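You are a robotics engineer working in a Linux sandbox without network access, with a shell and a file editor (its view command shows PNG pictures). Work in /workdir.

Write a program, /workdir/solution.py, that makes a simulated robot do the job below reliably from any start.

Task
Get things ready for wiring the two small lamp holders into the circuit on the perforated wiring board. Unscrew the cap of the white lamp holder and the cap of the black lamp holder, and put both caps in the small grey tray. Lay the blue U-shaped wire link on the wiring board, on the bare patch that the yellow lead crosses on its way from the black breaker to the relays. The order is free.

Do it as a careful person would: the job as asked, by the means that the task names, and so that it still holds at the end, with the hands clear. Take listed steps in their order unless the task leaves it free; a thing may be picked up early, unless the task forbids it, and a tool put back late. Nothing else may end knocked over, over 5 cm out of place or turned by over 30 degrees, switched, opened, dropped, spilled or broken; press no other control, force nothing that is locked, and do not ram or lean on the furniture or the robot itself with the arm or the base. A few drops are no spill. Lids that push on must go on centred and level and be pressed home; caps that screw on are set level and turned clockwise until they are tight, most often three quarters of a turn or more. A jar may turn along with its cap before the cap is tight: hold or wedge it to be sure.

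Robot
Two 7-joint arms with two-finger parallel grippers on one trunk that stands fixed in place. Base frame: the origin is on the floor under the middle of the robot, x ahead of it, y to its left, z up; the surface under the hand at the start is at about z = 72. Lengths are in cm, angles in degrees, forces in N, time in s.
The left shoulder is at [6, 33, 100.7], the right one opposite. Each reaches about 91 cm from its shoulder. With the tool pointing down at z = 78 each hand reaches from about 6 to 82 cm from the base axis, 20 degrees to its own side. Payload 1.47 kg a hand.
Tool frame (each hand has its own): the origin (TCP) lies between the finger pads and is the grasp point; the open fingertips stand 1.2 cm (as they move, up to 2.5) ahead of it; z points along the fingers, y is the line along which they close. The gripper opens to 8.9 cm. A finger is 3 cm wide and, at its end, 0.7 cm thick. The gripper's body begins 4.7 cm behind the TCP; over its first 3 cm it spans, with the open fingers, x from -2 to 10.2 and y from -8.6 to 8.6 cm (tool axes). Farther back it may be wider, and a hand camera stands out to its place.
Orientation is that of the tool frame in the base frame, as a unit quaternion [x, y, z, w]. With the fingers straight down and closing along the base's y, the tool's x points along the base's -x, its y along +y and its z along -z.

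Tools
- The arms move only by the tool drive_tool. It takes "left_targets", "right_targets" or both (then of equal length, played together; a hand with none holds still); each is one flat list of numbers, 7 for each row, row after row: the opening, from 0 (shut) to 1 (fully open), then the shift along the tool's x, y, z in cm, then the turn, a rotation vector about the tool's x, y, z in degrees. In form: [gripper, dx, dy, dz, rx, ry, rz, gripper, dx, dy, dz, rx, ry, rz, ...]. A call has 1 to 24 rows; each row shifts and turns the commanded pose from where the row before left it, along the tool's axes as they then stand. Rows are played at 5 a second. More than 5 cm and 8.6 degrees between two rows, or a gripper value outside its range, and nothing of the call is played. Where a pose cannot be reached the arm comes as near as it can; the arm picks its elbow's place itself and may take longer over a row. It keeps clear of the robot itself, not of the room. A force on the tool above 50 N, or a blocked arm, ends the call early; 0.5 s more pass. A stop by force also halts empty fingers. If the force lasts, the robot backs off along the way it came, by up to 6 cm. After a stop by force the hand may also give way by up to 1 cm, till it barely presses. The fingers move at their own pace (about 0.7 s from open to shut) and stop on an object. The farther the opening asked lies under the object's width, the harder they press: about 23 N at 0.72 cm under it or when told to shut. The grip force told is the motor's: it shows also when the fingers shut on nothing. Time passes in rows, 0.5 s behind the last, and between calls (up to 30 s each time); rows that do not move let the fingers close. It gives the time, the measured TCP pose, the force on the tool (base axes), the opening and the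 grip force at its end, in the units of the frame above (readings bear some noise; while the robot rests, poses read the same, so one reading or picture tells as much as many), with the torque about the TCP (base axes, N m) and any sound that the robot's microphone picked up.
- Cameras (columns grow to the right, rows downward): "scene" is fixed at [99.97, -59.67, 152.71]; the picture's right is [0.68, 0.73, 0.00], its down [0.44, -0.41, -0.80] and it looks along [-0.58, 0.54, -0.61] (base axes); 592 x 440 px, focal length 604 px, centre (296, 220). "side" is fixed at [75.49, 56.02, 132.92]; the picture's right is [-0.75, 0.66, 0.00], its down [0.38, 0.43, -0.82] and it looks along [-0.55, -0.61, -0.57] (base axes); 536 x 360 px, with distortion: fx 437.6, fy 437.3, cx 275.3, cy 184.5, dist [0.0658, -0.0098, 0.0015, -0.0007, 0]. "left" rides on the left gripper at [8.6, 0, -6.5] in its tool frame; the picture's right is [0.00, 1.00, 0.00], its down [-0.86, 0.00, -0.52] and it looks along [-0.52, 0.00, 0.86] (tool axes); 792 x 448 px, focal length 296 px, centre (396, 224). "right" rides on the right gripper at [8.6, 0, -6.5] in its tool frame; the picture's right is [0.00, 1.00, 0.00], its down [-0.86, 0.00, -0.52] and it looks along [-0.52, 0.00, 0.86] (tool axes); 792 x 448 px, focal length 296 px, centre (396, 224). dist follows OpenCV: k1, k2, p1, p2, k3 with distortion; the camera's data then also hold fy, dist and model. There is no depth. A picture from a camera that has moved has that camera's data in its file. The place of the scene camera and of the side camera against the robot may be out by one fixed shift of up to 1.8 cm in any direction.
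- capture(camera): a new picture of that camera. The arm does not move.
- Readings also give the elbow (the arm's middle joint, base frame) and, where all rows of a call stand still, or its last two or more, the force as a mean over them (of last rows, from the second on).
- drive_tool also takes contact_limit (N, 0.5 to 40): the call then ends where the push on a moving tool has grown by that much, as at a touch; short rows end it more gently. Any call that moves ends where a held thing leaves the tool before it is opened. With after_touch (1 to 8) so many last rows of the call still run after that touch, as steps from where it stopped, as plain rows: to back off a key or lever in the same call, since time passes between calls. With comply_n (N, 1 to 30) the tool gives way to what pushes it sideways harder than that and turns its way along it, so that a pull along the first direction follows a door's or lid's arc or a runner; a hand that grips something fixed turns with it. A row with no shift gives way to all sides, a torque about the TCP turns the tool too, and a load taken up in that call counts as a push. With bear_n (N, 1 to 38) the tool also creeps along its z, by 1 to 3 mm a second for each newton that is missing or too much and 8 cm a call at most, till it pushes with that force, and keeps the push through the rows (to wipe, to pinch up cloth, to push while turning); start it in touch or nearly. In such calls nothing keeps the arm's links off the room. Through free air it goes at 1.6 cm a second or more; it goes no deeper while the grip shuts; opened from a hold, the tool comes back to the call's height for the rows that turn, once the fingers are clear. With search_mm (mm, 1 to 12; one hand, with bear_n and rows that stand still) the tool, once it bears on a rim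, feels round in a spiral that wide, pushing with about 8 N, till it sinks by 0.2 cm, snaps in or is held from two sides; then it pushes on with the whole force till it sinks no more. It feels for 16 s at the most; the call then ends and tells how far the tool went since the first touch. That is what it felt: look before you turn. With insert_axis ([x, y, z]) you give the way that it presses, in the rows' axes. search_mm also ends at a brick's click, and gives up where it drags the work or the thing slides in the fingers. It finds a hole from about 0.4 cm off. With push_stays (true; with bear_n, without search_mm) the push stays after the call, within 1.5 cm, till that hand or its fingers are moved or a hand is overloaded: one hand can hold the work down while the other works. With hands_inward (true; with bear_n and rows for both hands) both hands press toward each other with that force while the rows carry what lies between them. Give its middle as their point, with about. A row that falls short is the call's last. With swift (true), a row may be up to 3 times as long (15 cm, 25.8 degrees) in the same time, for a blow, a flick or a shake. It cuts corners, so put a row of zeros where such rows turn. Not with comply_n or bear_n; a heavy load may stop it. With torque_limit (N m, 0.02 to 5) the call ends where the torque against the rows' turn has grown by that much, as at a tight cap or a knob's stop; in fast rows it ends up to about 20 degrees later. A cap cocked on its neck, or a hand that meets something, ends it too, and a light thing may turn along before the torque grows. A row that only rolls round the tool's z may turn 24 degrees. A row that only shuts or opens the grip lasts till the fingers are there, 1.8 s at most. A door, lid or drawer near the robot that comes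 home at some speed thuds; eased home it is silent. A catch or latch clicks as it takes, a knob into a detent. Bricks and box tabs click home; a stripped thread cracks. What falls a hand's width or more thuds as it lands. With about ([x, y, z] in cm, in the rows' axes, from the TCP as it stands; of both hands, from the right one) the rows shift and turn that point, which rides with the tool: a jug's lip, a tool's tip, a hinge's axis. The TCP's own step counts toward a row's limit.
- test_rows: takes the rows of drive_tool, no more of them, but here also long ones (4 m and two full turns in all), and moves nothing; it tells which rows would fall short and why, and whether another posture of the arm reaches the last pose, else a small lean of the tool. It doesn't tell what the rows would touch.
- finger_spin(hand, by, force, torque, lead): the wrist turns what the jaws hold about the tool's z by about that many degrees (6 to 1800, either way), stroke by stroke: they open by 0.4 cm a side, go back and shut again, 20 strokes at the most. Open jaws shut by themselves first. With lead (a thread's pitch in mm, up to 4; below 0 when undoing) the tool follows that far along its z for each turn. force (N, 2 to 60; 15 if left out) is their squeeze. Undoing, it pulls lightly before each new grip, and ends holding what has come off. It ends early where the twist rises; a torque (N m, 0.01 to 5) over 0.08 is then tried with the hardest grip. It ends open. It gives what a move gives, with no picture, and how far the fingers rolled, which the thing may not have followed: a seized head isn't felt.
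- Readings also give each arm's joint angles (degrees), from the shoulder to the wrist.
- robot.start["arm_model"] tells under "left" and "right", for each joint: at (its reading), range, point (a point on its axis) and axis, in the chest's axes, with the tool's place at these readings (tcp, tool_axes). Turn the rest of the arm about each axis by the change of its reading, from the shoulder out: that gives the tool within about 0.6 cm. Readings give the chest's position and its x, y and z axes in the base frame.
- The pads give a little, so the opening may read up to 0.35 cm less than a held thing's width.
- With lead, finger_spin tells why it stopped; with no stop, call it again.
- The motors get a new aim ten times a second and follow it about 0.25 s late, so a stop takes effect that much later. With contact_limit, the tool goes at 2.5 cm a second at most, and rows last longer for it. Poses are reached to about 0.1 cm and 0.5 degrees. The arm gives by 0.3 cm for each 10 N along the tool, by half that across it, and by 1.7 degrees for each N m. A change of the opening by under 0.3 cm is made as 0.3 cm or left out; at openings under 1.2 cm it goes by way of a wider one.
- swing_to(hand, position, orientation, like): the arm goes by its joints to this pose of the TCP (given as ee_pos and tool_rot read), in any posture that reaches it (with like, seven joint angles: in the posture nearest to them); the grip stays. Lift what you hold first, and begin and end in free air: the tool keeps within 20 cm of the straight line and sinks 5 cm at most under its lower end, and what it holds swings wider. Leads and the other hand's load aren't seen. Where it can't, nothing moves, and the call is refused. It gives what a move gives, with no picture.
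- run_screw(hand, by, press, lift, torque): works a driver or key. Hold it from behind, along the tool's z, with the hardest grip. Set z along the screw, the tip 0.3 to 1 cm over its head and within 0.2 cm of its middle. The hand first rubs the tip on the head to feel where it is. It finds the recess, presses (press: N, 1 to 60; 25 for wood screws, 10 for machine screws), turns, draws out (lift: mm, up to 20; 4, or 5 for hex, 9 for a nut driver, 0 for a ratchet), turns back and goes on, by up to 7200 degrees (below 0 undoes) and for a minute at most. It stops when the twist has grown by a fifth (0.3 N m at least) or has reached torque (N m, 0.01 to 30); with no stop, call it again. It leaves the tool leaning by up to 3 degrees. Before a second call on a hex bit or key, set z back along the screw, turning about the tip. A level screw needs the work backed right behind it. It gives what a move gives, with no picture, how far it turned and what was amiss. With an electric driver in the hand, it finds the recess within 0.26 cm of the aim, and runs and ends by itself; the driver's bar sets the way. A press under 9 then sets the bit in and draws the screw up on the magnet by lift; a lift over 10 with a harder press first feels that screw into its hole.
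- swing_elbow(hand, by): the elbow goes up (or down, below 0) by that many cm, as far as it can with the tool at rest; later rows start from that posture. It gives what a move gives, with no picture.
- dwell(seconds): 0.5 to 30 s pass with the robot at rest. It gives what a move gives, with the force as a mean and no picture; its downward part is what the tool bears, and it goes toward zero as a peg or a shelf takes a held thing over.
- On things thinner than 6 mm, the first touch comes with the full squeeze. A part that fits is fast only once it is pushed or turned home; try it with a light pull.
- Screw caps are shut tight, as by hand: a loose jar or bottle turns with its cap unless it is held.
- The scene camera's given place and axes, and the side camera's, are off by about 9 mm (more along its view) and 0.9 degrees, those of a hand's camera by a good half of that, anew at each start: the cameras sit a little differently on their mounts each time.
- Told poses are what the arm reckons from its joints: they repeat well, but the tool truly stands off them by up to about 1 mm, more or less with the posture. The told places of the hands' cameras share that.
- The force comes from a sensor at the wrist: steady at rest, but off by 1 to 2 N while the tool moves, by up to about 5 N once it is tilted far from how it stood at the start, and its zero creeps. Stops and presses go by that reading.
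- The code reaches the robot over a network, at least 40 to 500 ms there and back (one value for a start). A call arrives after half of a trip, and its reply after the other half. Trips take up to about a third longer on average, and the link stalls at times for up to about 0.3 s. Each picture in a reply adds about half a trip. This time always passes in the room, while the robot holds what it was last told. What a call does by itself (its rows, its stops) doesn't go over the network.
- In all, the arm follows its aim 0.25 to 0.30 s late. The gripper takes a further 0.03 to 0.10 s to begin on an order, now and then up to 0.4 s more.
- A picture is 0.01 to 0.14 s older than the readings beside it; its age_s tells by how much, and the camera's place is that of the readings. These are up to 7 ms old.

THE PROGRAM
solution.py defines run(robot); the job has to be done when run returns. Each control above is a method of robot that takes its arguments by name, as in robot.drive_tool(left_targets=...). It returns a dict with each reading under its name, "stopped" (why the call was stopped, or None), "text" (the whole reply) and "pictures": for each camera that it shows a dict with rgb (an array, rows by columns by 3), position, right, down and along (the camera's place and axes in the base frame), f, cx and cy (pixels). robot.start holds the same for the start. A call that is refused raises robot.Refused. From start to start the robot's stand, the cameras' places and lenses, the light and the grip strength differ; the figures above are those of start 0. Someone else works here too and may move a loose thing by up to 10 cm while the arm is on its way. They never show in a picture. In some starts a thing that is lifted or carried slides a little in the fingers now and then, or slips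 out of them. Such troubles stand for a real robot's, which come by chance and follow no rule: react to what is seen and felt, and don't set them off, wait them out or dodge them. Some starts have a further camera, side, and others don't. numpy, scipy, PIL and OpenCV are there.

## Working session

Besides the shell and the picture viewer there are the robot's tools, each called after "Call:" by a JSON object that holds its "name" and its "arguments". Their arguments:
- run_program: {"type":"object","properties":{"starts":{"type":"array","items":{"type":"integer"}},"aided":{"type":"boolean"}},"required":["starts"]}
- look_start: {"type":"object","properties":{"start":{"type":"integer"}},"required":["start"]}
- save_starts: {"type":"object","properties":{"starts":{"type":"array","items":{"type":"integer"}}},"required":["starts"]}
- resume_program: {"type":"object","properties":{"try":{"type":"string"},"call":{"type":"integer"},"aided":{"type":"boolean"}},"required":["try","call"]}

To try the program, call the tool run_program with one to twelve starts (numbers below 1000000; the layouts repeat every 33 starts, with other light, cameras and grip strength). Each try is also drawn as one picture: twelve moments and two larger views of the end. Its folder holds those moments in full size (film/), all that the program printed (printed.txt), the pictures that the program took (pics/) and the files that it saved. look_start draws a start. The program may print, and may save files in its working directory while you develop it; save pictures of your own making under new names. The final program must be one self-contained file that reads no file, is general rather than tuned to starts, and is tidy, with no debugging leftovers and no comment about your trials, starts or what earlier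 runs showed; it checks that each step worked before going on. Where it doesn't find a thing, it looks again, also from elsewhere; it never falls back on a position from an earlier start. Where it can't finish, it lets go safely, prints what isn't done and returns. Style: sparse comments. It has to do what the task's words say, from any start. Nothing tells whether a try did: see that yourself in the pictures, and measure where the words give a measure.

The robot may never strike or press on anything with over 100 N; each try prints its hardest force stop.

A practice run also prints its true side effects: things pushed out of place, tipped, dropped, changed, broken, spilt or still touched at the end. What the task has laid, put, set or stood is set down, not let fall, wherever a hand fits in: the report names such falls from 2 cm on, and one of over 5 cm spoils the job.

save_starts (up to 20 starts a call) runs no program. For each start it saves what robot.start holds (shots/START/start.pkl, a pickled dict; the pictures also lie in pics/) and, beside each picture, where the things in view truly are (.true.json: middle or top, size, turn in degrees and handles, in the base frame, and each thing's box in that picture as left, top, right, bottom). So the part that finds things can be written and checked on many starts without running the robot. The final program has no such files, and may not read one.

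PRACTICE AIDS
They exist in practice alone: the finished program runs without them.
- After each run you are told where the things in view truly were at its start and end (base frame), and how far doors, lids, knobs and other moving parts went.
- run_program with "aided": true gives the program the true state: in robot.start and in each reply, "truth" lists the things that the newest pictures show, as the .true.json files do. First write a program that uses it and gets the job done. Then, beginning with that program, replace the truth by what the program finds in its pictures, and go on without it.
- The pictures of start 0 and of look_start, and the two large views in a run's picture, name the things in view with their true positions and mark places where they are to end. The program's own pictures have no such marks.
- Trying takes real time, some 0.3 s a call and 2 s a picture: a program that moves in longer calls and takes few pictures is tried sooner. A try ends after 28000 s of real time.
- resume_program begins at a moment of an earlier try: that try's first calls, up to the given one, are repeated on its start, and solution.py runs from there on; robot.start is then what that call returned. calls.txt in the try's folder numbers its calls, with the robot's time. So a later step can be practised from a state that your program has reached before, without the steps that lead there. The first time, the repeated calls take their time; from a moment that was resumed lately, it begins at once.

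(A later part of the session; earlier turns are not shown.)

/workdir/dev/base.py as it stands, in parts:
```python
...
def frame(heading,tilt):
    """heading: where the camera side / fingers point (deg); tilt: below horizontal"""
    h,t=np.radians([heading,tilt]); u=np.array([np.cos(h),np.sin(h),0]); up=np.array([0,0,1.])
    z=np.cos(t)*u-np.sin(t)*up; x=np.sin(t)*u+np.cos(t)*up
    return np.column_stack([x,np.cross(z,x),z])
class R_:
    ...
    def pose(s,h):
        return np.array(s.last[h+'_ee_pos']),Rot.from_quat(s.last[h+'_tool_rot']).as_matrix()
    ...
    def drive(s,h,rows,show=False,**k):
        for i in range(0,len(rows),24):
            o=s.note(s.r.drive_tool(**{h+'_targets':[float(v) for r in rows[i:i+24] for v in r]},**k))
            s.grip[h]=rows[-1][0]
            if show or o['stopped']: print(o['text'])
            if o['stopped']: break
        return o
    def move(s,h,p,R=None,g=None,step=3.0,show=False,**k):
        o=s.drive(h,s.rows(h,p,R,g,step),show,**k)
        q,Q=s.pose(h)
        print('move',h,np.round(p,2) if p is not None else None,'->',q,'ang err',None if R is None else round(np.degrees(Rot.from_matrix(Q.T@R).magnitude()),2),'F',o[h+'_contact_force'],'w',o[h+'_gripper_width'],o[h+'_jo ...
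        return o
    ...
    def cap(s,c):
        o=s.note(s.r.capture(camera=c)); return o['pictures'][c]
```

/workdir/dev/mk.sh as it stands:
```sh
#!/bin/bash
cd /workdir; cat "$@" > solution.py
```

```bash
cd /workdir; cat $(ls -d runs/* | tail -1)/printed.txt
```

```text
move left [ 40  35 100] -> [39.99 35.02 99.99] ang err 0.11 F [-0.4, 0.0, 0.1] w 8.87 [73.8, -57.7, -53.8, 133.0, -43.0, 90.0, -142.4] []
move right [45.  5. 88.] -> [45.07  5.03 88.03] ang err 0.1 F [0.1, -0.1, -0.1] w 8.87 [71.0, 22.0, -30.0, 106.4, 13.2, 55.1, -84.7] []
move right [45.   5.  78.3] -> [44.93  4.92 78.23] ang err None F [0.0, 0.0, -0.1] w 5.28 [68.5, 31.5, -26.2, 110.3, 20.0, 42.6, -89.3] []
open body [45.0, 5.0, 73.7] -90.0 0 cap [45.0, 5.0, 76.8] -90.0 tcp [44.93, 4.92, 78.23] F [0.0, 0.0, -0.1] T [0.01, 0.0, 0.0] w 5.28 0.0 None
move right None -> [44.93  4.94 78.27] ang err None F [0.0, -0.1, -0.1] w 3.45 [68.5, 31.5, -26.2, 110.3, 20.0, 42.6, -89.3] []
shut body [44.9, 4.9, 73.7] -91.0 0 cap [44.9, 4.9, 76.9] -91.0 tcp [44.93, 4.94, 78.27] F [0.0, -0.1, -0.1] T [0.02, 0.0, 0.0] w 3.45 22.8 None
bear 5 body [44.9, 4.9, 73.7] -91.0 0 cap [44.9, 4.9, 76.8] -91.0 tcp [44.97, 4.97, 78.26] F [-1.5, -1.2, 4.0] T [-0.07, 0.13, 0.02] w 3.45 23.0 None
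turn 5 body [44.9, 5.1, 73.7] -81.0 0 cap [44.9, 5.1, 76.9] -81.0 tcp [44.97, 5.13, 78.26] F [-1.1, 0.6, 4.8] T [-0.03, 0.12, -0.02] w 3.45 23.0 None
turn 5 body [44.8, 5.1, 73.7] -71.0 1 cap [44.8, 5.1, 76.9] -71.0 tcp [44.93, 5.1, 78.26] F [-2.1, 0.5, 4.9] T [-0.02, 0.16, -0.03] w 3.45 23.3 None
turn 5 body [44.8, 5.0, 73.7] -61.0 0 cap [44.8, 5.0, 76.8] -61.0 tcp [44.87, 5.08, 78.24] F [-2.5, -0.3, 5.7] T [-0.06, 0.16, -0.04] w 3.45 22.4 None
move right None -> [44.97  4.91 77.97] ang err None F [0.1, -0.1, -0.2] w 5.31 [62.1, 30.4, -19.1, 110.8, 14.5, 40.9, -115.4] []
move right [45.   5.  78.3] -> [45.    5.09 78.28] ang err 0.28 F [0.2, 0.0, -0.3] w 5.31 [66.0, 31.2, -23.5, 110.0, 18.0, 42.5, -87.6] []
open body [44.8, 5.0, 73.7] -62.0 0 cap [44.8, 5.0, 76.8] -62.0 tcp [45.0, 5.09, 78.28] F [0.2, 0.0, -0.3] T [0.01, 0.04, 0.0] w 5.31 0.0 None
move right None -> [44.98  5.02 78.33] ang err None F [0.1, 0.1, -0.2] w 3.36 [66.0, 31.1, -23.5, 110.1, 17.9, 42.5, -87.8] []
shut body [44.9, 5.1, 73.7] -61.0 1 cap [44.9, 5.1, 76.9] -61.0 tcp [44.98, 5.02, 78.33] F [0.1, 0.1, -0.2] T [0.0, 0.01, 0.0] w 3.36 22.0 None
bear 10 body [44.9, 5.1, 73.7] -61.0 1 cap [44.9, 5.1, 76.9] -61.0 tcp [45.01, 5.05, 78.34] F [-3.8, -3.5, 9.5] T [-0.09, 0.15, 0.0] w 3.36 23.3 None
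turn 10 body [45.1, 5.0, 73.7] -51.0 1 cap [45.1, 5.0, 76.9] -51.0 tcp [45.21, 4.98, 78.31] F [-1.1, -4.0, 10.1] T [-0.08, 0.02, -0.01] w 3.36 22.8 None
turn 10 body [45.3, 5.0, 73.7] -41.0 0 cap [45.3, 5.0, 76.9] -41.0 tcp [45.41, 5.0, 78.3] F [3.3, -2.7, 8.3] T [-0.05, -0.1, -0.04] w 3.36 23.2 None
turn 10 body [45.4, 5.2, 73.7] -32.0 0 cap [45.3, 5.2, 76.8] -31.0 tcp [45.49, 5.19, 78.3] F [4.3, -0.8, 9.3] T [0.11, -0.12, -0.05] w 3.36 23.1 None
move right None -> [44.97  5.02 77.51] ang err None F [0.1, 0.1, -0.3] w 5.37 [59.1, 30.9, -16.0, 110.0, 12.7, 41.2, -114.6] []
move right [45.   5.  78.3] -> [45.04  4.94 78.35] ang err 0.16 F [0.1, 0.0, -0.2] w 5.37 [63.7, 30.4, -21.0, 110.4, 15.8, 42.0, -86.5] []
open body [45.3, 5.2, 73.7] -30.0 0 cap [45.3, 5.2, 76.8] -30.0 tcp [45.04, 4.94, 78.35] F [0.1, 0.0, -0.2] T [0.0, 0.02, 0.0] w 5.37 0.0 None
move right None -> [45.08  4.96 78.36] ang err None F [-0.1, -0.3, 2.0] w 3.45 [63.6, 30.5, -21.0, 110.2, 15.7, 42.1, -86.4] []
shut body [45.1, 5.0, 73.8] -29.0 2 cap [45.0, 4.9, 76.9] -29.0 tcp [45.08, 4.96, 78.36] F [-0.1, -0.3, 2.0] T [-0.02, 0.04, 0.0] w 3.45 23.0 None
bear 20 body [45.1, 5.1, 73.7] -28.0 0 cap [45.1, 5.1, 76.8] -28.0 tcp [45.21, 5.15, 78.23] F [-4.9, -4.8, 19.6] T [-0.16, 0.19, -0.03] w 3.39 23.4 None
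turn 20 body [45.2, 5.1, 73.7] -26.0 0 cap [45.2, 5.1, 76.8] -18.0 tcp [45.24, 5.15, 78.21] F [-5.0, -5.3, 19.6] T [-0.12, 0.13, -0.04] w 3.39 23.0 None
turn 20 body [45.2, 5.1, 73.7] -26.0 0 cap [45.2, 5.1, 76.8] -7.0 tcp [45.25, 5.16, 78.21] F [-2.9, -4.3, 18.2] T [-0.11, 0.12, -0.04] w 3.39 23.0 None
turn 20 body [45.2, 5.1, 73.7] -26.0 0 cap [45.2, 5.1, 76.9] 3.0 tcp [45.26, 5.17, 78.2] F [-2.8, -3.9, 17.2] T [-0.09, 0.06, -0.02] w 3.39 22.6 None
move right None -> [44.98  5.03 77.  ] ang err None F [0.1, 0.0, -0.3] w 5.37 [56.9, 31.0, -13.4, 110.6, 10.5, 39.5, -112.5] []
move right [45.   5.  78.3] -> [44.99  5.   78.38] ang err 0.19 F [0.4, -0.4, -0.1] w 5.37 [61.4, 29.9, -18.4, 110.5, 13.7, 41.6, -85.1] []
open body [45.2, 5.1, 73.7] -26.0 0 cap [45.2, 5.1, 76.9] 4.0 tcp [44.99, 5.0, 78.38] F [0.4, -0.4, -0.1] T [0.05, 0.05, 0.01] w 5.37 0.0 None
move right None -> [45.    4.98 78.34] ang err None F [0.1, -0.2, 0.0] w 3.48 [61.3, 30.0, -18.3, 110.5, 13.6, 41.6, -85.2] []
shut body [45.0, 5.0, 73.8] -25.0 3 cap [44.9, 5.0, 76.9] 4.0 tcp [45.0, 4.98, 78.34] F [0.1, -0.2, 0.0] T [0.02, 0.02, 0.0] w 3.48 22.6 None
bear 30 body [45.4, 5.2, 73.7] -24.0 0 cap [45.4, 5.2, 76.9] 12.0 tcp [45.43, 5.27, 77.54] F [-3.9, -3.9, 23.6] T [-0.14, 0.18, 0.0] w 3.36 22.6 None
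turn 30 body [45.6, 5.4, 73.7] -15.0 0 cap [45.6, 5.4, 76.9] 22.0 tcp [45.63, 5.43, 77.0] F [-2.6, -2.9, 27.0] T [-0.17, 0.22, -0.12] w 3.36 23.2 None
turn 30 body [45.7, 5.6, 73.7] -5.0 0 cap [45.7, 5.6, 76.9] 32.0 tcp [45.67, 5.63, 76.99] F [-1.5, -0.6, 28.6] T [-0.16, 0.31, -0.14] w 3.36 23.0 None
turn 30 body [45.6, 5.7, 73.7] 5.0 0 cap [45.6, 5.7, 76.9] 42.0 tcp [45.59, 5.77, 77.01] F [-1.8, 1.6, 29.3] T [-0.26, 0.32, -0.12] w 3.36 22.4 None
move right None -> [45.05  4.98 74.9 ] ang err None F [0.3, -0.4, -0.3] w 5.37 [53.3, 33.1, -9.5, 110.9, 9.0, 36.4, -112.2] []
move right [45.   5.  78.3] -> [45.06  4.97 78.36] ang err 0.1 F [0.2, -0.4, -0.2] w 5.37 [58.7, 29.6, -15.6, 110.4, 11.6, 41.5, -83.6] []
open body [45.2, 5.2, 73.7] 6.0 0 cap [45.2, 5.2, 76.9] 43.0 tcp [45.06, 4.97, 78.36] F [0.2, -0.4, -0.2] T [0.06, 0.03, 0.0] w 5.37 0.0 None
```

```bash
cd /workdir; cat > dev/e4.py <<'E'
def run(robot):
    r=R_(robot)
    D=frame(180,90)
    for h,name,hd in (('right','black',130),('left','white',0)):
        B=np.array(r.T[name+' lamp holder']['centre'])
        def st(tag):
            o=r.last
            b,c=r.T[name+' lamp holder'],r.T.get(name+' holder cap')
            print(name,tag,'body',b['centre'],b['yaw'],b['tilt'],'rel',(c['yaw']-b['yaw']+180)%360-180,'tcp',o[h+'_ee_pos'],'F',o[h+'_contact_force'],'T',o[h+'_wrist_torque'],'w',o[h+'_gripper_width'],o[h+'_grip_force'],o['stopped'])
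            return (c['yaw']-b['yaw']+180)%360-180
        if h=='right': r.move('left',[35,38,100],D)
        else: r.move('right',[40,-25,100],None); r.move(h,[B[0],B[1],92],frame(270,90))
        r.move(h,[B[0],B[1],88],frame(hd,90))
        r.cap(h)
        r.move(h,[B[0],B[1],78.5],None,g=0.6)
        r.move(h,None,None,g=0.0)
        st('shut')
        for n in (8,10,12,14,16,18,20,22,24,26):
            o=r.drive(h,[[0,0,0,0,0,0,0]]*4+[[0,0,0,0,0,0,-1.5]]*5,bear_n=n,push_stays=True)
            if st(f'turn {n}')>9: break
        r.drive(h,[[0,0,0,-0.8,0,0,0]])
        r.move(h,None,None,g=0.6)
        r.move(h,[B[0],B[1],92],None,g=0.6)
E
sed -i "s/^        print('move'/        if VERB: print('move'/" dev/base.py; sed -i '2a VERB=False' dev/base.py
dev/mk.sh dev/base.py dev/e4.py
```

```text
(no output)
```

Call:
{"name": "run_program", "arguments": {"starts": [1,2,3,4], "aided": true}}

```text
start 1: the program ran to its end; ended at 69 s after 30 calls; force stops 0; side effects: none; picture: runs/007_start1/film.png
truly, at the start (base frame, cm): blue wire link middle [32.3, -2.0, 72.1], turned 0.0 degrees; free corner of the practice board top [46.5, -25.0, 73.6], turned -90.0 degrees; white lamp holder middle [40.0, 20.0, 73.7], turned -90.0 degrees; black lamp holder middle [45.0, -5.0, 73.7], turned -90.0 degrees; first relay dial cover middle [49.3, -30.3, 81.4], turned to -0.0 degrees (shut 0.0, open 110.0); first relay current dial middle [49.5, -30.4, 81.1], turned to 0.0 degrees (shut 0.0, open 126.0); first relay test button middle [49.5, -31.7, 81.4], slid to -0.0 (shut 0.0, open 0.2); feed lead relay end middle [47.0, -30.0, 79.6], turned -3.0 degrees; first relay reset button middle [48.9, -32.9, 81.2], slid to -0.0 (shut 0.0, open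 0.2); yellow feed lead middle [42.0, -23.7, 77.0]; breaker lever middle [38.1, -24.4, 76.9], turned to -22.0 degrees (shut -22.0, open 22.0); second relay dial cover middle [49.1, -35.0, 81.4], turned to -0.0 degrees (shut 0.0, open 110.0); second relay current dial middle [49.2, -35.1, 81.1], turned to 63.0 degrees (shut 0.0, open 126.0); second relay test button middle [49.3, -36.4, 81.4], slid to -0.0 (shut 0.0, open 0.2); white holder cap middle [40.0, 20.0, 76.8], turned -90.0 degrees; second relay reset button middle [48.6, -37.6, 81.2], slid to -0.0 (shut 0.0, open 0.2)
truly, at the end (base frame, cm): blue wire link middle [32.3, -2.0, 72.1], turned 0.0 degrees; free corner of the practice board top [46.5, -25.0, 73.6], turned -90.0 degrees; white lamp holder middle [40.0, 20.1, 73.7], turned -62.0 degrees; black lamp holder middle [45.3, -4.9, 73.7], turned -53.0 degrees; white holder cap middle [40.0, 20.1, 76.8], turned -46.0 degrees; first relay dial cover middle [49.3, -30.3, 81.4], turned to -0.0 degrees (shut 0.0, open 110.0); first relay current dial middle [49.5, -30.4, 81.1], turned to 0.0 degrees (shut 0.0, open 126.0); first relay test button middle [49.5, -31.7, 81.4], slid to -0.0 (shut 0.0, open 0.2); feed lead relay end middle [47.0, -30.0, 79.6], turned -3.0 degrees; narrow black wire link middle [38.0, 10.2, 72.5], turned 33.0 degrees; first relay reset button middle [48.9, -32.9, 81.2], slid to -0.0 (shut 0.0, open 0.2); white charging cable middle [50.1, 29.9, 74.9]; narrow yellow wire link middle [43.1, 10.0, 72.5], turned 56.0 degrees; second relay dial cover middle [49.1, -35.0, 81.4], turned to -0.0 degrees (shut 0.0, open 110.0); grey link tray middle [38.0, 8.0, 73.1], turned 0.0 degrees; narrow red wire link middle [32.9, 10.5, 72.5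], turned 10.0 degrees
truly, parts that move: first relay dial cover turns from 0 (shut) to 110 (open) degrees: -0 at the start, -0 to -0 on the way, -0 at the end; first relay current dial turns from 0 (shut) to 126 (open) degrees: 0 at the start, 0 to 0 on the way, 0 at the end; first relay test button slides from 0 (shut) to 2 (open) mm: -0 at the start, -0 to -0 on the way, -0 at the end; first relay reset button slides from 0 (shut) to 2 (open) mm: -0 at the start, -0 to -0 on the way, -0 at the end; breaker lever turns from -22 (shut) to 22 (open) degrees: -22 at the start, -22 to -22 on the way, -22 at the end; second relay dial cover turns from 0 (shut) to 110 (open) degrees: -0 at the start, -0 to -0 on the way, -0 at the end; second relay current dial turns from 0 (shut) to 126 (open) degrees: 63 at the start, 63 to 63 on the way, 63 at the end; second relay test button slides from 0 (shut) to 2 (open) mm: -0 at the start, -0 to -0 on the way, -0 at the end
black shut body [45.0, -5.0, 73.8] -90.0 1 rel 0.0 tcp [45.1, -4.98, 78.52] F [0.0, -0.1, -0.1] T [0.03, -0.01, 0.0] w 3.4 27.3 None
black turn 8 body [45.2, -5.0, 73.8] -83.0 1 rel 0.0 tcp [45.22, -5.01, 78.5] F [0.0, -1.5, 7.7] T [-0.03, -0.07, -0.02] w 3.4 28.0 None
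black turn 10 body [45.4, -5.0, 73.8] -75.0 1 rel 0.0 tcp [45.37, -5.0, 78.52] F [1.4, -2.7, 9.4] T [-0.03, -0.02, 0.01] w 3.4 27.9 None
black turn 12 body [45.5, -4.9, 73.7] -68.0 1 rel 0.0 tcp [45.5, -4.91, 78.52] F [2.5, -1.0, 10.5] T [0.1, -0.09, -0.04] w 3.4 27.4 None
black turn 14 body [45.5, -4.8, 73.7] -60.0 1 rel 0.0 tcp [45.53, -4.85, 78.49] F [2.3, -0.5, 14.0] T [0.2, -0.05, -0.04] w 3.4 27.8 None
black turn 16 body [45.6, -4.8, 73.7] -55.0 0 rel 3.0 tcp [45.58, -4.79, 78.49] F [2.5, -1.0, 16.3] T [0.16, 0.02, -0.07] w 3.4 27.7 None
black turn 18 body [45.6, -4.8, 73.7] -53.0 0 rel 8.0 tcp [45.6, -4.76, 78.48] F [1.7, -0.1, 17.7] T [0.05, -0.02, -0.06] w 3.4 28.3 None
black turn 20 body [45.6, -4.8, 73.7] -53.0 0 rel 16.0 tcp [45.6, -4.74, 78.48] F [-0.3, -1.9, 21.8] T [0.05, 0.02, -0.05] w 3.4 28.1 None
white shut body [40.0, 20.0, 73.7] -90.0 0 rel 0.0 tcp [39.93, 20.0, 78.56] F [-0.4, -0.5, 0.0] T [0.07, -0.07, 0.0] w 3.52 27.4 None
white turn 8 body [40.2, 19.9, 73.7] -83.0 0 rel 0.0 tcp [40.05, 19.88, 78.55] F [-1.8, -1.3, 8.6] T [0.08, 0.03, -0.02] w 3.52 27.9 None
white turn 10 body [40.3, 19.9, 73.7] -77.0 0 rel 2.0 tcp [40.21, 19.89, 78.57] F [-0.1, 0.0, 9.3] T [0.05, -0.08, -0.05] w 3.52 28.2 None
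white turn 12 body [40.4, 19.9, 73.7] -70.0 0 rel 2.0 tcp [40.34, 19.89, 78.55] F [0.0, 0.9, 12.8] T [0.15, -0.08, -0.07] w 3.52 27.7 None
white turn 14 body [40.5, 20.0, 73.7] -64.0 0 rel 4.0 tcp [40.4, 19.96, 78.54] F [1.4, 2.7, 13.8] T [0.25, 0.01, -0.08] w 3.52 28.0 None
white turn 16 body [40.5, 19.9, 73.7] -62.0 0 rel 9.0 tcp [40.41, 19.93, 78.52] F [0.0, 1.1, 14.7] T [0.1, -0.08, -0.08] w 3.52 27.4 None
white turn 18 body [40.5, 19.9, 73.7] -62.0 0 rel 16.0 tcp [40.41, 19.92, 78.52] F [-0.1, 1.6, 17.4] T [0.1, 0.1, -0.06] w 3.52 27.9 None

start 2: the program ran to its end; ended at 59 s after 27 calls; force stops 0; side effects: none; picture: runs/007_start2/film.png
truly, at the start (base frame, cm): blue wire link middle [32.3, 3.0, 72.1], turned 0.0 degrees; free corner of the practice board top [46.5, -20.0, 73.6], turned -90.0 degrees; white lamp holder middle [40.0, 25.0, 73.7], turned -90.0 degrees; black lamp holder middle [45.0, 0.0, 73.7], turned -90.0 degrees; first relay dial cover middle [49.3, -25.3, 81.4], turned to -0.0 degrees (shut 0.0, open 110.0); first relay current dial middle [49.5, -25.4, 81.1], turned to 0.0 degrees (shut 0.0, open 126.0); first relay test button middle [49.5, -26.7, 81.4], slid to -0.0 (shut 0.0, open 0.2); first relay reset button middle [48.9, -27.9, 81.2], slid to -0.0 (shut 0.0, open 0.2); feed lead relay end middle [47.0, -25.0, 79.6], turned -3.0 degrees; second relay dial cover middle [49.1, -30.0, 81.4], turned to -0.0 degrees (shut 0.0, open 110.0); second relay current dial middle [49.2, -30.1, 81.1], turned to 63.0 degrees (shut 0.0, open 126.0); second relay test button middle [49.3, -31.4, 81.4], slid to -0.0 (shut 0.0, open 0.2); second relay reset button middle [48.6, -32.6, 81.2], slid to -0.0 (shut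 0.0, open 0.2); yellow feed lead middle [42.0, -18.7, 77.0]; breaker lever middle [38.1, -19.4, 76.9], turned to -22.0 degrees (shut -22.0, open 22.0); white holder cap middle [40.0, 25.0, 76.8], turned -90.0 degrees
truly, at the end (base frame, cm): blue wire link middle [32.3, 3.0, 72.1], turned 0.0 degrees; free corner of the practice board top [46.5, -20.0, 73.6], turned -90.0 degrees; white lamp holder middle [40.0, 25.1, 73.7], turned -57.0 degrees; black lamp holder middle [45.0, 0.0, 73.7], turned -71.0 degrees; white holder cap middle [40.0, 25.1, 76.8], turned -45.0 degrees; first relay dial cover middle [49.3, -25.3, 81.4], turned to -0.0 degrees (shut 0.0, open 110.0); first relay test button middle [49.5, -26.7, 81.4], slid to -0.0 (shut 0.0, open 0.2); first relay reset button middle [48.9, -27.9, 81.2], slid to -0.0 (shut 0.0, open 0.2); first relay current dial middle [49.5, -25.4, 81.1], turned to 0.0 degrees (shut 0.0, open 126.0); second relay dial cover middle [49.1, -30.0, 81.4], turned to -0.0 degrees (shut 0.0, open 110.0); feed lead relay end middle [47.0, -25.0, 79.6], turned -3.0 degrees; second relay current dial middle [49.2, -30.1, 81.1], turned to 63.0 degrees (shut 0.0, open 126.0); second relay test button middle [49.3, -31.4, 81.4], slid to -0.0 (shut 0.0, open 0.2); narrow black wire link middle [38.0, 15.2, 72.5], turned 33.0 degrees; second relay reset button middle [48.6, -32.6, 81.2], slid to -0.0 (shut 0.0, open 0.2); white charging cable middle [50.1, 34.9, 74.9]
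truly, parts that move: first relay dial cover turns from 0 (shut) to 110 (open) degrees: -0 at the start, -0 to -0 on the way, -0 at the end; first relay current dial turns from 0 (shut) to 126 (open) degrees: 0 at the start, 0 to 0 on the way, 0 at the end; first relay test button slides from 0 (shut) to 2 (open) mm: -0 at the start, -0 to -0 on the way, -0 at the end; first relay reset button slides from 0 (shut) to 2 (open) mm: -0 at the start, -0 to -0 on the way, -0 at the end; second relay dial cover turns from 0 (shut) to 110 (open) degrees: -0 at the start, -0 to -0 on the way, -0 at the end; second relay current dial turns from 0 (shut) to 126 (open) degrees: 63 at the start, 63 to 63 on the way, 63 at the end; second relay test button slides from 0 (shut) to 2 (open) mm: -0 at the start, -0 to -0 on the way, -0 at the end; second relay reset button slides from 0 (shut) to 2 (open) mm: -0 at the start, -0 to -0 on the way, -0 at the end
black shut body [45.0, 0.0, 73.7] -90.0 1 rel 0.0 tcp [44.96, -0.05, 78.55] F [-0.3, 0.0, 0.1] T [-0.01, -0.05, 0.0] w 3.4 26.6 None
black turn 8 body [45.0, 0.1, 73.7] -82.0 0 rel 0.0 tcp [44.98, 0.07, 78.53] F [-3.2, -0.7, 8.2] T [-0.09, 0.11, -0.04] w 3.4 26.6 None
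black turn 10 body [45.0, 0.0, 73.7] -77.0 0 rel 2.0 tcp [45.01, 0.04, 78.52] F [-3.2, -2.3, 10.2] T [-0.09, 0.07, -0.08] w 3.4 26.7 None
black turn 12 body [45.1, 0.0, 73.7] -74.0 0 rel 7.0 tcp [45.07, 0.01, 78.53] F [-4.0, -2.8, 12.3] T [-0.13, 0.09, -0.08] w 3.4 26.5 None
black turn 14 body [45.1, 0.0, 73.7] -72.0 0 rel 13.0 tcp [45.11, 0.01, 78.53] F [-3.3, -3.9, 13.8] T [-0.19, 0.09, -0.07] w 3.4 26.8 None
white shut body [40.0, 25.0, 73.7] -90.0 1 rel 0.0 tcp [39.99, 24.94, 78.58] F [0.0, -0.3, 0.5] T [0.0, 0.0, -0.01] w 3.52 27.2 None
white turn 8 body [40.0, 24.8, 73.7] -83.0 0 rel 0.0 tcp [39.99, 24.86, 78.55] F [-2.1, -0.9, 7.2] T [-0.1, -0.01, -0.03] w 3.52 27.2 None
white turn 10 body [40.1, 24.8, 73.7] -75.0 1 rel 0.0 tcp [40.14, 24.79, 78.56] F [-1.4, -3.9, 7.8] T [-0.2, 0.01, -0.03] w 3.52 26.9 None
white turn 12 body [40.3, 24.7, 73.7] -68.0 0 rel 0.0 tcp [40.22, 24.71, 78.55] F [-0.5, -3.6, 11.1] T [-0.11, 0.0, -0.04] w 3.52 27.2 None
white turn 14 body [40.4, 24.8, 73.7] -62.0 0 rel 2.0 tcp [40.36, 24.76, 78.55] F [0.7, -1.4, 12.8] T [0.06, 0.0, -0.02] w 3.52 27.1 None
white turn 16 body [40.5, 24.8, 73.7] -59.0 0 rel 6.0 tcp [40.43, 24.79, 78.52] F [1.3, -1.4, 13.4] T [0.01, -0.1, -0.07] w 3.52 26.9 None
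white turn 18 body [40.5, 24.8, 73.7] -58.0 0 rel 13.0 tcp [40.45, 24.8, 78.51] F [-1.2, -0.7, 19.8] T [0.08, 0.05, -0.07] w 3.52 26.6 None

start 3: the program ran to its end; ended at 49 s after 25 calls; force stops 0; side effects: none; picture: runs/007_start3/film.png
truly, at the start (base frame, cm): blue wire link middle [32.3, 8.0, 72.1], turned 0.0 degrees; free corner of the practice board top [46.5, -15.0, 73.6], turned -90.0 degrees; white lamp holder middle [40.0, 30.0, 73.7], turned -90.0 degrees; black lamp holder middle [45.0, 5.0, 73.7], turned -90.0 degrees; white holder cap middle [40.0, 30.0, 76.8], turned -90.0 degrees; first relay dial cover middle [49.3, -20.3, 81.4], turned to -0.0 degrees (shut 0.0, open 110.0); first relay current dial middle [49.5, -20.4, 81.1], turned to 0.0 degrees (shut 0.0, open 126.0); first relay test button middle [49.5, -21.7, 81.4], slid to -0.0 (shut 0.0, open 0.2); feed lead relay end middle [47.0, -20.0, 79.6], turned -3.0 degrees; breaker lever middle [38.1, -14.4, 76.9], turned to -22.0 degrees (shut -22.0, open 22.0); first relay reset button middle [48.9, -22.9, 81.2], slid to -0.0 (shut 0.0, open 0.2); yellow feed lead middle [42.0, -13.7, 77.0]; narrow black wire link middle [38.0, 20.2, 72.5], turned 33.0 degrees; narrow yellow wire link middle [43.1, 20.0, 72.5], turned 56.0 degrees; grey link tray middle [38.0, 18.0, 73.1], turned 0.0 degrees; second relay dial cover middle [49.1, -25.0, 81.4], turned to -0.0 degrees (shut 0.0, open 110.0)
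truly, at the end (base frame, cm): blue wire link middle [32.3, 8.0, 72.1], turned 0.0 degrees; free corner of the practice board top [46.5, -15.0, 73.6], turned -90.0 degrees; white lamp holder middle [40.0, 29.9, 73.7], turned -70.0 degrees; black lamp holder middle [44.8, 5.0, 73.7], turned -74.0 degrees; white holder cap middle [40.0, 29.9, 76.8], turned -60.0 degrees; second relay dial cover middle [49.1, -25.0, 81.4], turned to -0.0 degrees (shut 0.0, open 110.0); second relay test button middle [49.3, -26.4, 81.4], slid to -0.0 (shut 0.0, open 0.2); second relay reset button middle [48.6, -27.6, 81.2], slid to -0.0 (shut 0.0, open 0.2); first relay reset button middle [48.9, -22.9, 81.2], slid to -0.0 (shut 0.0, open 0.2); second relay current dial middle [49.2, -25.1, 81.1], turned to 63.0 degrees (shut 0.0, open 126.0); first relay test button middle [49.5, -21.7, 81.4], slid to -0.0 (shut 0.0, open 0.2); first relay dial cover middle [49.3, -20.3, 81.4], turned to -0.0 degrees (shut 0.0, open 110.0); first relay current dial middle [49.5, -20.4, 81.1], turned to 0.0 degrees (shut 0.0, open 126.0); feed lead relay end middle [47.0, -20.0, 79.6], turned -3.0 degrees; narrow black wire link middle [38.0, 20.2, 72.5], turned 33.0 degrees; white charging cable middle [50.1, 39.9, 74.9]
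truly, parts that move: first relay dial cover turns from 0 (shut) to 110 (open) degrees: -0 at the start, -0 to -0 on the way, -0 at the end; first relay current dial turns from 0 (shut) to 126 (open) degrees: 0 at the start, 0 to 0 on the way, 0 at the end; first relay test button slides from 0 (shut) to 2 (open) mm: -0 at the start, -0 to -0 on the way, -0 at the end; breaker lever turns from -22 (shut) to 22 (open) degrees: -22 at the start, -22 to -22 on the way, -22 at the end; first relay reset button slides from 0 (shut) to 2 (open) mm: -0 at the start, -0 to -0 on the way, -0 at the end; second relay dial cover turns from 0 (shut) to 110 (open) degrees: -0 at the start, -0 to -0 on the way, -0 at the end; second relay test button slides from 0 (shut) to 2 (open) mm: -0 at the start, -0 to -0 on the way, -0 at the end; second relay reset button slides from 0 (shut) to 2 (open) mm: -0 at the start, -0 to -0 on the way, -0 at the end
black shut body [44.9, 5.0, 73.8] -90.0 2 rel 0.0 tcp [44.98, 4.88, 78.51] F [0.0, -0.2, 0.4] T [0.02, 0.0, 0.0] w 3.41 27.4 None
black turn 8 body [44.9, 5.1, 73.8] -82.0 1 rel 0.0 tcp [44.99, 5.06, 78.5] F [-2.1, -1.5, 8.6] T [-0.15, 0.18, -0.04] w 3.41 27.8 None
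black turn 10 body [44.8, 5.1, 73.8] -76.0 1 rel 1.0 tcp [44.94, 5.07, 78.51] F [-3.5, -1.6, 10.7] T [-0.26, 0.18, -0.07] w 3.41 28.1 None
black turn 12 body [44.9, 5.2, 73.8] -75.0 2 rel 8.0 tcp [45.0, 5.09, 78.51] F [-3.8, -2.1, 12.2] T [-0.27, 0.19, -0.07] w 3.41 28.2 None
black turn 14 body [44.9, 5.2, 73.7] -75.0 1 rel 15.0 tcp [44.99, 5.15, 78.49] F [-3.0, -1.7, 13.4] T [-0.22, 0.12, -0.07] w 3.41 27.6 None
white shut body [40.0, 30.0, 73.7] -90.0 0 rel 0.0 tcp [40.11, 29.94, 78.54] F [0.1, -0.1, 0.1] T [0.02, -0.01, 0.0] w 3.52 27.5 None
white turn 8 body [40.1, 29.9, 73.7] -83.0 0 rel 0.0 tcp [40.24, 29.87, 78.54] F [-0.4, -1.3, 6.1] T [-0.01, 0.04, 0.0] w 3.52 27.7 None
white turn 10 body [40.3, 29.9, 73.7] -75.0 0 rel 0.0 tcp [40.37, 29.95, 78.55] F [1.6, -0.2, 7.7] T [0.04, 0.02, -0.03] w 3.52 27.8 None
white turn 12 body [40.3, 29.9, 73.7] -72.0 0 rel 4.0 tcp [40.38, 29.91, 78.55] F [0.4, -0.6, 10.4] T [0.05, -0.04, -0.09] w 3.52 28.2 None
white turn 14 body [40.3, 29.9, 73.7] -71.0 0 rel 11.0 tcp [40.41, 29.93, 78.55] F [-0.8, 2.0, 13.4] T [0.02, 0.03, -0.07] w 3.52 28.1 None

start 4: the program ran to its end; ended at 65 s after 29 calls; force stops 0; side effects: none; picture: runs/007_start4/film.png
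truly, at the start (base frame, cm): blue wire link middle [32.3, -2.0, 72.1], turned 0.0 degrees; free corner of the practice board top [46.5, -25.0, 73.6], turned -90.0 degrees; white lamp holder middle [40.0, 20.0, 73.7], turned -90.0 degrees; black lamp holder middle [45.0, -5.0, 73.7], turned -90.0 degrees; first relay dial cover middle [49.3, -30.3, 81.4], turned to -0.0 degrees (shut 0.0, open 110.0); first relay current dial middle [49.5, -30.3, 81.1], turned to 0.0 degrees (shut 0.0, open 126.0); first relay test button middle [49.5, -31.7, 81.4], slid to -0.0 (shut 0.0, open 0.2); first relay reset button middle [48.9, -32.9, 81.2], slid to -0.0 (shut 0.0, open 0.2); feed lead relay end middle [47.0, -30.0, 79.6], turned -3.0 degrees; second relay dial cover middle [49.1, -35.0, 81.4], turned to -0.0 degrees (shut 0.0, open 110.0); second relay current dial middle [49.2, -35.1, 81.1], turned to 63.0 degrees (shut 0.0, open 126.0); second relay test button middle [49.3, -36.4, 81.4], slid to -0.0 (shut 0.0, open 0.2); yellow feed lead middle [42.0, -23.6, 77.0]; second relay reset button middle [48.7, -37.6, 81.2], slid to -0.0 (shut 0.0, open 0.2); first relay first lower screw middle [45.9, -29.9, 76.2], turned to 0.0 degrees (shut 0.0, open 540.0); breaker lever middle [38.1, -24.4, 76.9], turned to -22.0 degrees (shut -22.0, open 22.0)
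truly, at the end (base frame, cm): blue wire link middle [32.3, -2.0, 72.1], turned 0.0 degrees; free corner of the practice board top [46.5, -25.0, 73.6], turned -90.0 degrees; white lamp holder middle [40.1, 19.9, 73.7], turned -53.0 degrees; black lamp holder middle [45.1, -5.0, 73.7], turned -64.0 degrees; white holder cap middle [40.1, 19.9, 76.8], turned -38.0 degrees; first relay dial cover middle [49.3, -30.3, 81.4], turned to -0.0 degrees (shut 0.0, open 110.0); first relay current dial middle [49.5, -30.3, 81.1], turned to 0.0 degrees (shut 0.0, open 126.0); first relay test button middle [49.5, -31.7, 81.4], slid to -0.0 (shut 0.0, open 0.2); feed lead relay end middle [47.0, -30.0, 79.6], turned -3.0 degrees; narrow black wire link middle [38.0, 10.2, 72.5], turned 33.0 degrees; white charging cable middle [50.1, 29.9, 74.9]; first relay reset button middle [48.9, -32.9, 81.2], slid to -0.0 (shut 0.0, open 0.2); narrow yellow wire link middle [43.1, 10.1, 72.5], turned 56.0 degrees; second relay dial cover middle [49.1, -35.0, 81.4], turned to -0.0 degrees (shut 0.0, open 110.0); grey link tray middle [38.0, 8.0, 73.1], turned 0.0 degrees; narrow red wire link middle [32.9, 10.5, 72.5], turned 10.0 degrees
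truly, parts that move: first relay dial cover turns from 0 (shut) to 110 (open) degrees: -0 at the start, -0 to -0 on the way, -0 at the end; first relay current dial turns from 0 (shut) to 126 (open) degrees: 0 at the start, 0 to 0 on the way, 0 at the end; first relay test button slides from 0 (shut) to 2 (open) mm: -0 at the start, -0 to -0 on the way, -0 at the end; first relay reset button slides from 0 (shut) to 2 (open) mm: -0 at the start, -0 to -0 on the way, -0 at the end; second relay dial cover turns from 0 (shut) to 110 (open) degrees: -0 at the start, -0 to -0 on the way, -0 at the end; second relay current dial turns from 0 (shut) to 126 (open) degrees: 63 at the start, 63 to 63 on the way, 63 at the end; second relay test button slides from 0 (shut) to 2 (open) mm: -0 at the start, -0 to -0 on the way, -0 at the end; second relay reset button slides from 0 (shut) to 2 (open) mm: -0 at the start, -0 to -0 on the way, -0 at the end
black shut body [45.0, -5.0, 73.7] -90.0 0 rel 0.0 tcp [44.91, -4.97, 78.5] F [0.0, -0.2, 0.2] T [-0.01, 0.01, 0.0] w 3.41 28.5 None
black turn 8 body [45.1, -5.0, 73.7] -83.0 0 rel 0.0 tcp [45.09, -4.94, 78.5] F [0.9, -1.6, 5.1] T [-0.08, 0.0, 0.01] w 3.41 27.6 None
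black turn 10 body [45.2, -4.9, 73.7] -75.0 0 rel 0.0 tcp [45.13, -4.83, 78.49] F [-0.2, -1.5, 9.7] T [0.02, 0.04, -0.03] w 3.41 27.6 None
black turn 12 body [45.2, -4.9, 73.7] -70.0 0 rel 3.0 tcp [45.15, -4.79, 78.49] F [-1.1, -1.4, 13.6] T [-0.01, 0.02, -0.08] w 3.41 28.0 None
black turn 14 body [45.3, -4.8, 73.7] -67.0 0 rel 7.0 tcp [45.17, -4.8, 78.49] F [-0.5, -2.6, 16.0] T [-0.14, -0.02, -0.07] w 3.41 27.8 None
black turn 16 body [45.3, -4.8, 73.7] -64.0 0 rel 12.0 tcp [45.25, -4.79, 78.49] F [0.8, -1.2, 14.4] T [-0.11, -0.04, -0.08] w 3.41 28.1 None
white shut body [40.0, 20.0, 73.7] -90.0 1 rel 0.0 tcp [39.95, 19.98, 78.56] F [0.0, 0.0, 0.3] T [-0.03, -0.01, 0.01] w 3.52 27.6 None
white turn 8 body [40.0, 19.9, 73.7] -83.0 0 rel 0.0 tcp [39.92, 19.87, 78.55] F [-3.2, -1.2, 6.8] T [-0.13, 0.11, -0.03] w 3.52 28.3 None
white turn 10 body [40.1, 19.7, 73.7] -75.0 1 rel 0.0 tcp [40.06, 19.76, 78.55] F [-3.4, -1.9, 10.7] T [-0.13, 0.09, -0.03] w 3.52 28.0 None
white turn 12 body [40.2, 19.6, 73.7] -68.0 1 rel 0.0 tcp [40.15, 19.67, 78.55] F [-3.0, -3.0, 12.0] T [-0.13, 0.02, -0.02] w 3.52 27.8 None
white turn 14 body [40.4, 19.7, 73.7] -61.0 0 rel 1.0 tcp [40.26, 19.66, 78.54] F [-0.8, -2.5, 14.6] T [-0.09, -0.02, -0.07] w 3.52 28.0 None
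white turn 16 body [40.5, 19.7, 73.7] -55.0 0 rel 2.0 tcp [40.4, 19.7, 78.53] F [0.5, -1.2, 14.9] T [0.06, 0.05, -0.07] w 3.52 28.3 None
white turn 18 body [40.5, 19.7, 73.7] -53.0 0 rel 8.0 tcp [40.44, 19.72, 78.53] F [0.6, 0.0, 17.0] T [0.16, 0.07, -0.08] w 3.52 27.9 None
white turn 20 body [40.5, 19.7, 73.7] -53.0 0 rel 15.0 tcp [40.45, 19.71, 78.53] F [-0.9, 0.3, 20.1] T [0.11, 0.15, -0.05] w 3.52 28.5 None
```

```bash
cd /workdir; for d in $(ls -d runs/* | tail -4); do echo $d; awk '{k=$1; if(k!=p && NR>1){print l2; print l1; print l0}; l2=l1; l1=l0; l0=$0; p=k} END{print l2; print l1; print l0}' $d/printed.txt; done
```

```text
runs/007_start1
black turn 16 body [45.6, -4.8, 73.7] -55.0 0 rel 3.0 tcp [45.58, -4.79, 78.49] F [2.5, -1.0, 16.3] T [0.16, 0.02, -0.07] w 3.4 27.7 None
black turn 18 body [45.6, -4.8, 73.7] -53.0 0 rel 8.0 tcp [45.6, -4.76, 78.48] F [1.7, -0.1, 17.7] T [0.05, -0.02, -0.06] w 3.4 28.3 None
black turn 20 body [45.6, -4.8, 73.7] -53.0 0 rel 16.0 tcp [45.6, -4.74, 78.48] F [-0.3, -1.9, 21.8] T [0.05, 0.02, -0.05] w 3.4 28.1 None
white turn 14 body [40.5, 20.0, 73.7] -64.0 0 rel 4.0 tcp [40.4, 19.96, 78.54] F [1.4, 2.7, 13.8] T [0.25, 0.01, -0.08] w 3.52 28.0 None
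white turn 16 body [40.5, 19.9, 73.7] -62.0 0 rel 9.0 tcp [40.41, 19.93, 78.52] F [0.0, 1.1, 14.7] T [0.1, -0.08, -0.08] w 3.52 27.4 None
white turn 18 body [40.5, 19.9, 73.7] -62.0 0 rel 16.0 tcp [40.41, 19.92, 78.52] F [-0.1, 1.6, 17.4] T [0.1, 0.1, -0.06] w 3.52 27.9 None
runs/007_start2
black turn 10 body [45.0, 0.0, 73.7] -77.0 0 rel 2.0 tcp [45.01, 0.04, 78.52] F [-3.2, -2.3, 10.2] T [-0.09, 0.07, -0.08] w 3.4 26.7 None
black turn 12 body [45.1, 0.0, 73.7] -74.0 0 rel 7.0 tcp [45.07, 0.01, 78.53] F [-4.0, -2.8, 12.3] T [-0.13, 0.09, -0.08] w 3.4 26.5 None
black turn 14 body [45.1, 0.0, 73.7] -72.0 0 rel 13.0 tcp [45.11, 0.01, 78.53] F [-3.3, -3.9, 13.8] T [-0.19, 0.09, -0.07] w 3.4 26.8 None
white turn 14 body [40.4, 24.8, 73.7] -62.0 0 rel 2.0 tcp [40.36, 24.76, 78.55] F [0.7, -1.4, 12.8] T [0.06, 0.0, -0.02] w 3.52 27.1 None
white turn 16 body [40.5, 24.8, 73.7] -59.0 0 rel 6.0 tcp [40.43, 24.79, 78.52] F [1.3, -1.4, 13.4] T [0.01, -0.1, -0.07] w 3.52 26.9 None
white turn 18 body [40.5, 24.8, 73.7] -58.0 0 rel 13.0 tcp [40.45, 24.8, 78.51] F [-1.2, -0.7, 19.8] T [0.08, 0.05, -0.07] w 3.52 26.6 None
runs/007_start3
black turn 10 body [44.8, 5.1, 73.8] -76.0 1 rel 1.0 tcp [44.94, 5.07, 78.51] F [-3.5, -1.6, 10.7] T [-0.26, 0.18, -0.07] w 3.41 28.1 None
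black turn 12 body [44.9, 5.2, 73.8] -75.0 2 rel 8.0 tcp [45.0, 5.09, 78.51] F [-3.8, -2.1, 12.2] T [-0.27, 0.19, -0.07] w 3.41 28.2 None
black turn 14 body [44.9, 5.2, 73.7] -75.0 1 rel 15.0 tcp [44.99, 5.15, 78.49] F [-3.0, -1.7, 13.4] T [-0.22, 0.12, -0.07] w 3.41 27.6 None
white turn 10 body [40.3, 29.9, 73.7] -75.0 0 rel 0.0 tcp [40.37, 29.95, 78.55] F [1.6, -0.2, 7.7] T [0.04, 0.02, -0.03] w 3.52 27.8 None
white turn 12 body [40.3, 29.9, 73.7] -72.0 0 rel 4.0 tcp [40.38, 29.91, 78.55] F [0.4, -0.6, 10.4] T [0.05, -0.04, -0.09] w 3.52 28.2 None
white turn 14 body [40.3, 29.9, 73.7] -71.0 0 rel 11.0 tcp [40.41, 29.93, 78.55] F [-0.8, 2.0, 13.4] T [0.02, 0.03, -0.07] w 3.52 28.1 None
runs/007_start4
black turn 12 body [45.2, -4.9, 73.7] -70.0 0 rel 3.0 tcp [45.15, -4.79, 78.49] F [-1.1, -1.4, 13.6] T [-0.01, 0.02, -0.08] w 3.41 28.0 None
black turn 14 body [45.3, -4.8, 73.7] -67.0 0 rel 7.0 tcp [45.17, -4.8, 78.49] F [-0.5, -2.6, 16.0] T [-0.14, -0.02, -0.07] w 3.41 27.8 None
black turn 16 body [45.3, -4.8, 73.7] -64.0 0 rel 12.0 tcp [45.25, -4.79, 78.49] F [0.8, -1.2, 14.4] T [-0.11, -0.04, -0.08] w 3.41 28.1 None
white turn 16 body [40.5, 19.7, 73.7] -55.0 0 rel 2.0 tcp [40.4, 19.7, 78.53] F [0.5, -1.2, 14.9] T [0.06, 0.05, -0.07] w 3.52 28.3 None
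white turn 18 body [40.5, 19.7, 73.7] -53.0 0 rel 8.0 tcp [40.44, 19.72, 78.53] F [0.6, 0.0, 17.0] T [0.16, 0.07, -0.08] w 3.52 27.9 None
white turn 20 body [40.5, 19.7, 73.7] -53.0 0 rel 15.0 tcp [40.45, 19.71, 78.53] F [-0.9, 0.3, 20.1] T [0.11, 0.15, -0.05] w 3.52 28.5 None
```

```bash
cd /workdir; cat > dev/e5.py <<'E'
def run(robot):
    r=R_(robot)
    D=frame(180,90)
    for h,name,hd in (('right','black',0),):
        B=np.array(r.T[name+' lamp holder']['centre'])
        def st(tag):
            o=r.last
            b,c=r.T[name+' lamp holder'],r.T.get(name+' holder cap')
            p,R=r.pose(h)
            print(tag,o['t'],'body',b['centre'],b['yaw'],b['tilt'],'cap',c['centre'][2],c['tilt'],'rel',(c['yaw']-b['yaw']+180)%360-180,'tcp',o[h+'_ee_pos'],np.round(np.degrees(R[:2,2]),1),'F',o[h+'_contact_force'],'T',o[h+'_wrist_torque'][2],'w',o[h+'_gripper_width'],o['stopped'] or '')
            return (c['yaw']-b['yaw']+180)%360-180
        r.move('left',[35,38,100],D)
        r.move(h,[B[0],B[1],88],frame(90,90))
        r.move(h,[B[0],B[1],88],frame(hd,90))
        r.cap(h)
        for k in range(8):
            r.move(h,[B[0],B[1],78.6],frame(hd,90),g=0.6)
            r.move(h,None,None,g=0.0)
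            st('shut')
            o=r.drive(h,[[0,0,0,0,0,0,0]]*8,bear_n=18,push_stays=True)
            st('bear')
            for j in range(2):
                o=r.drive(h,[[0,0,0,0,0,0,-10]]*8,bear_n=18,push_stays=(j==0))
                st('turn')
            r.drive(h,[[0,0,0,0,0,0,0]]*2)
            st('rest')
            r.drive(h,[[0,0,0,-0.4,0,0,0]]*3)
            st('lift')
            r.cap(h)
            if r.T[name+' holder cap']['centre'][2]-r.T[name+' lamp holder']['centre'][2]>3.9: break
            r.drive(h,[[0,0,0,0.2,0,0,0]]*10,contact_limit=2)
            st('down')
            r.move(h,None,None,g=0.6)
            r.move(h,None,frame(hd+80,90))
        r.drive(h,[[0,0,0,-0.5,0,0,0]]*6)
        st('up');r.cap(h);r.cap('scene')
E
sed -i "s/if show or o\['stopped'\]: print(o\['text'\])/if show: print(o['text'])/" dev/base.py
dev/mk.sh dev/base.py dev/e5.py
```

```text
(no output)
```

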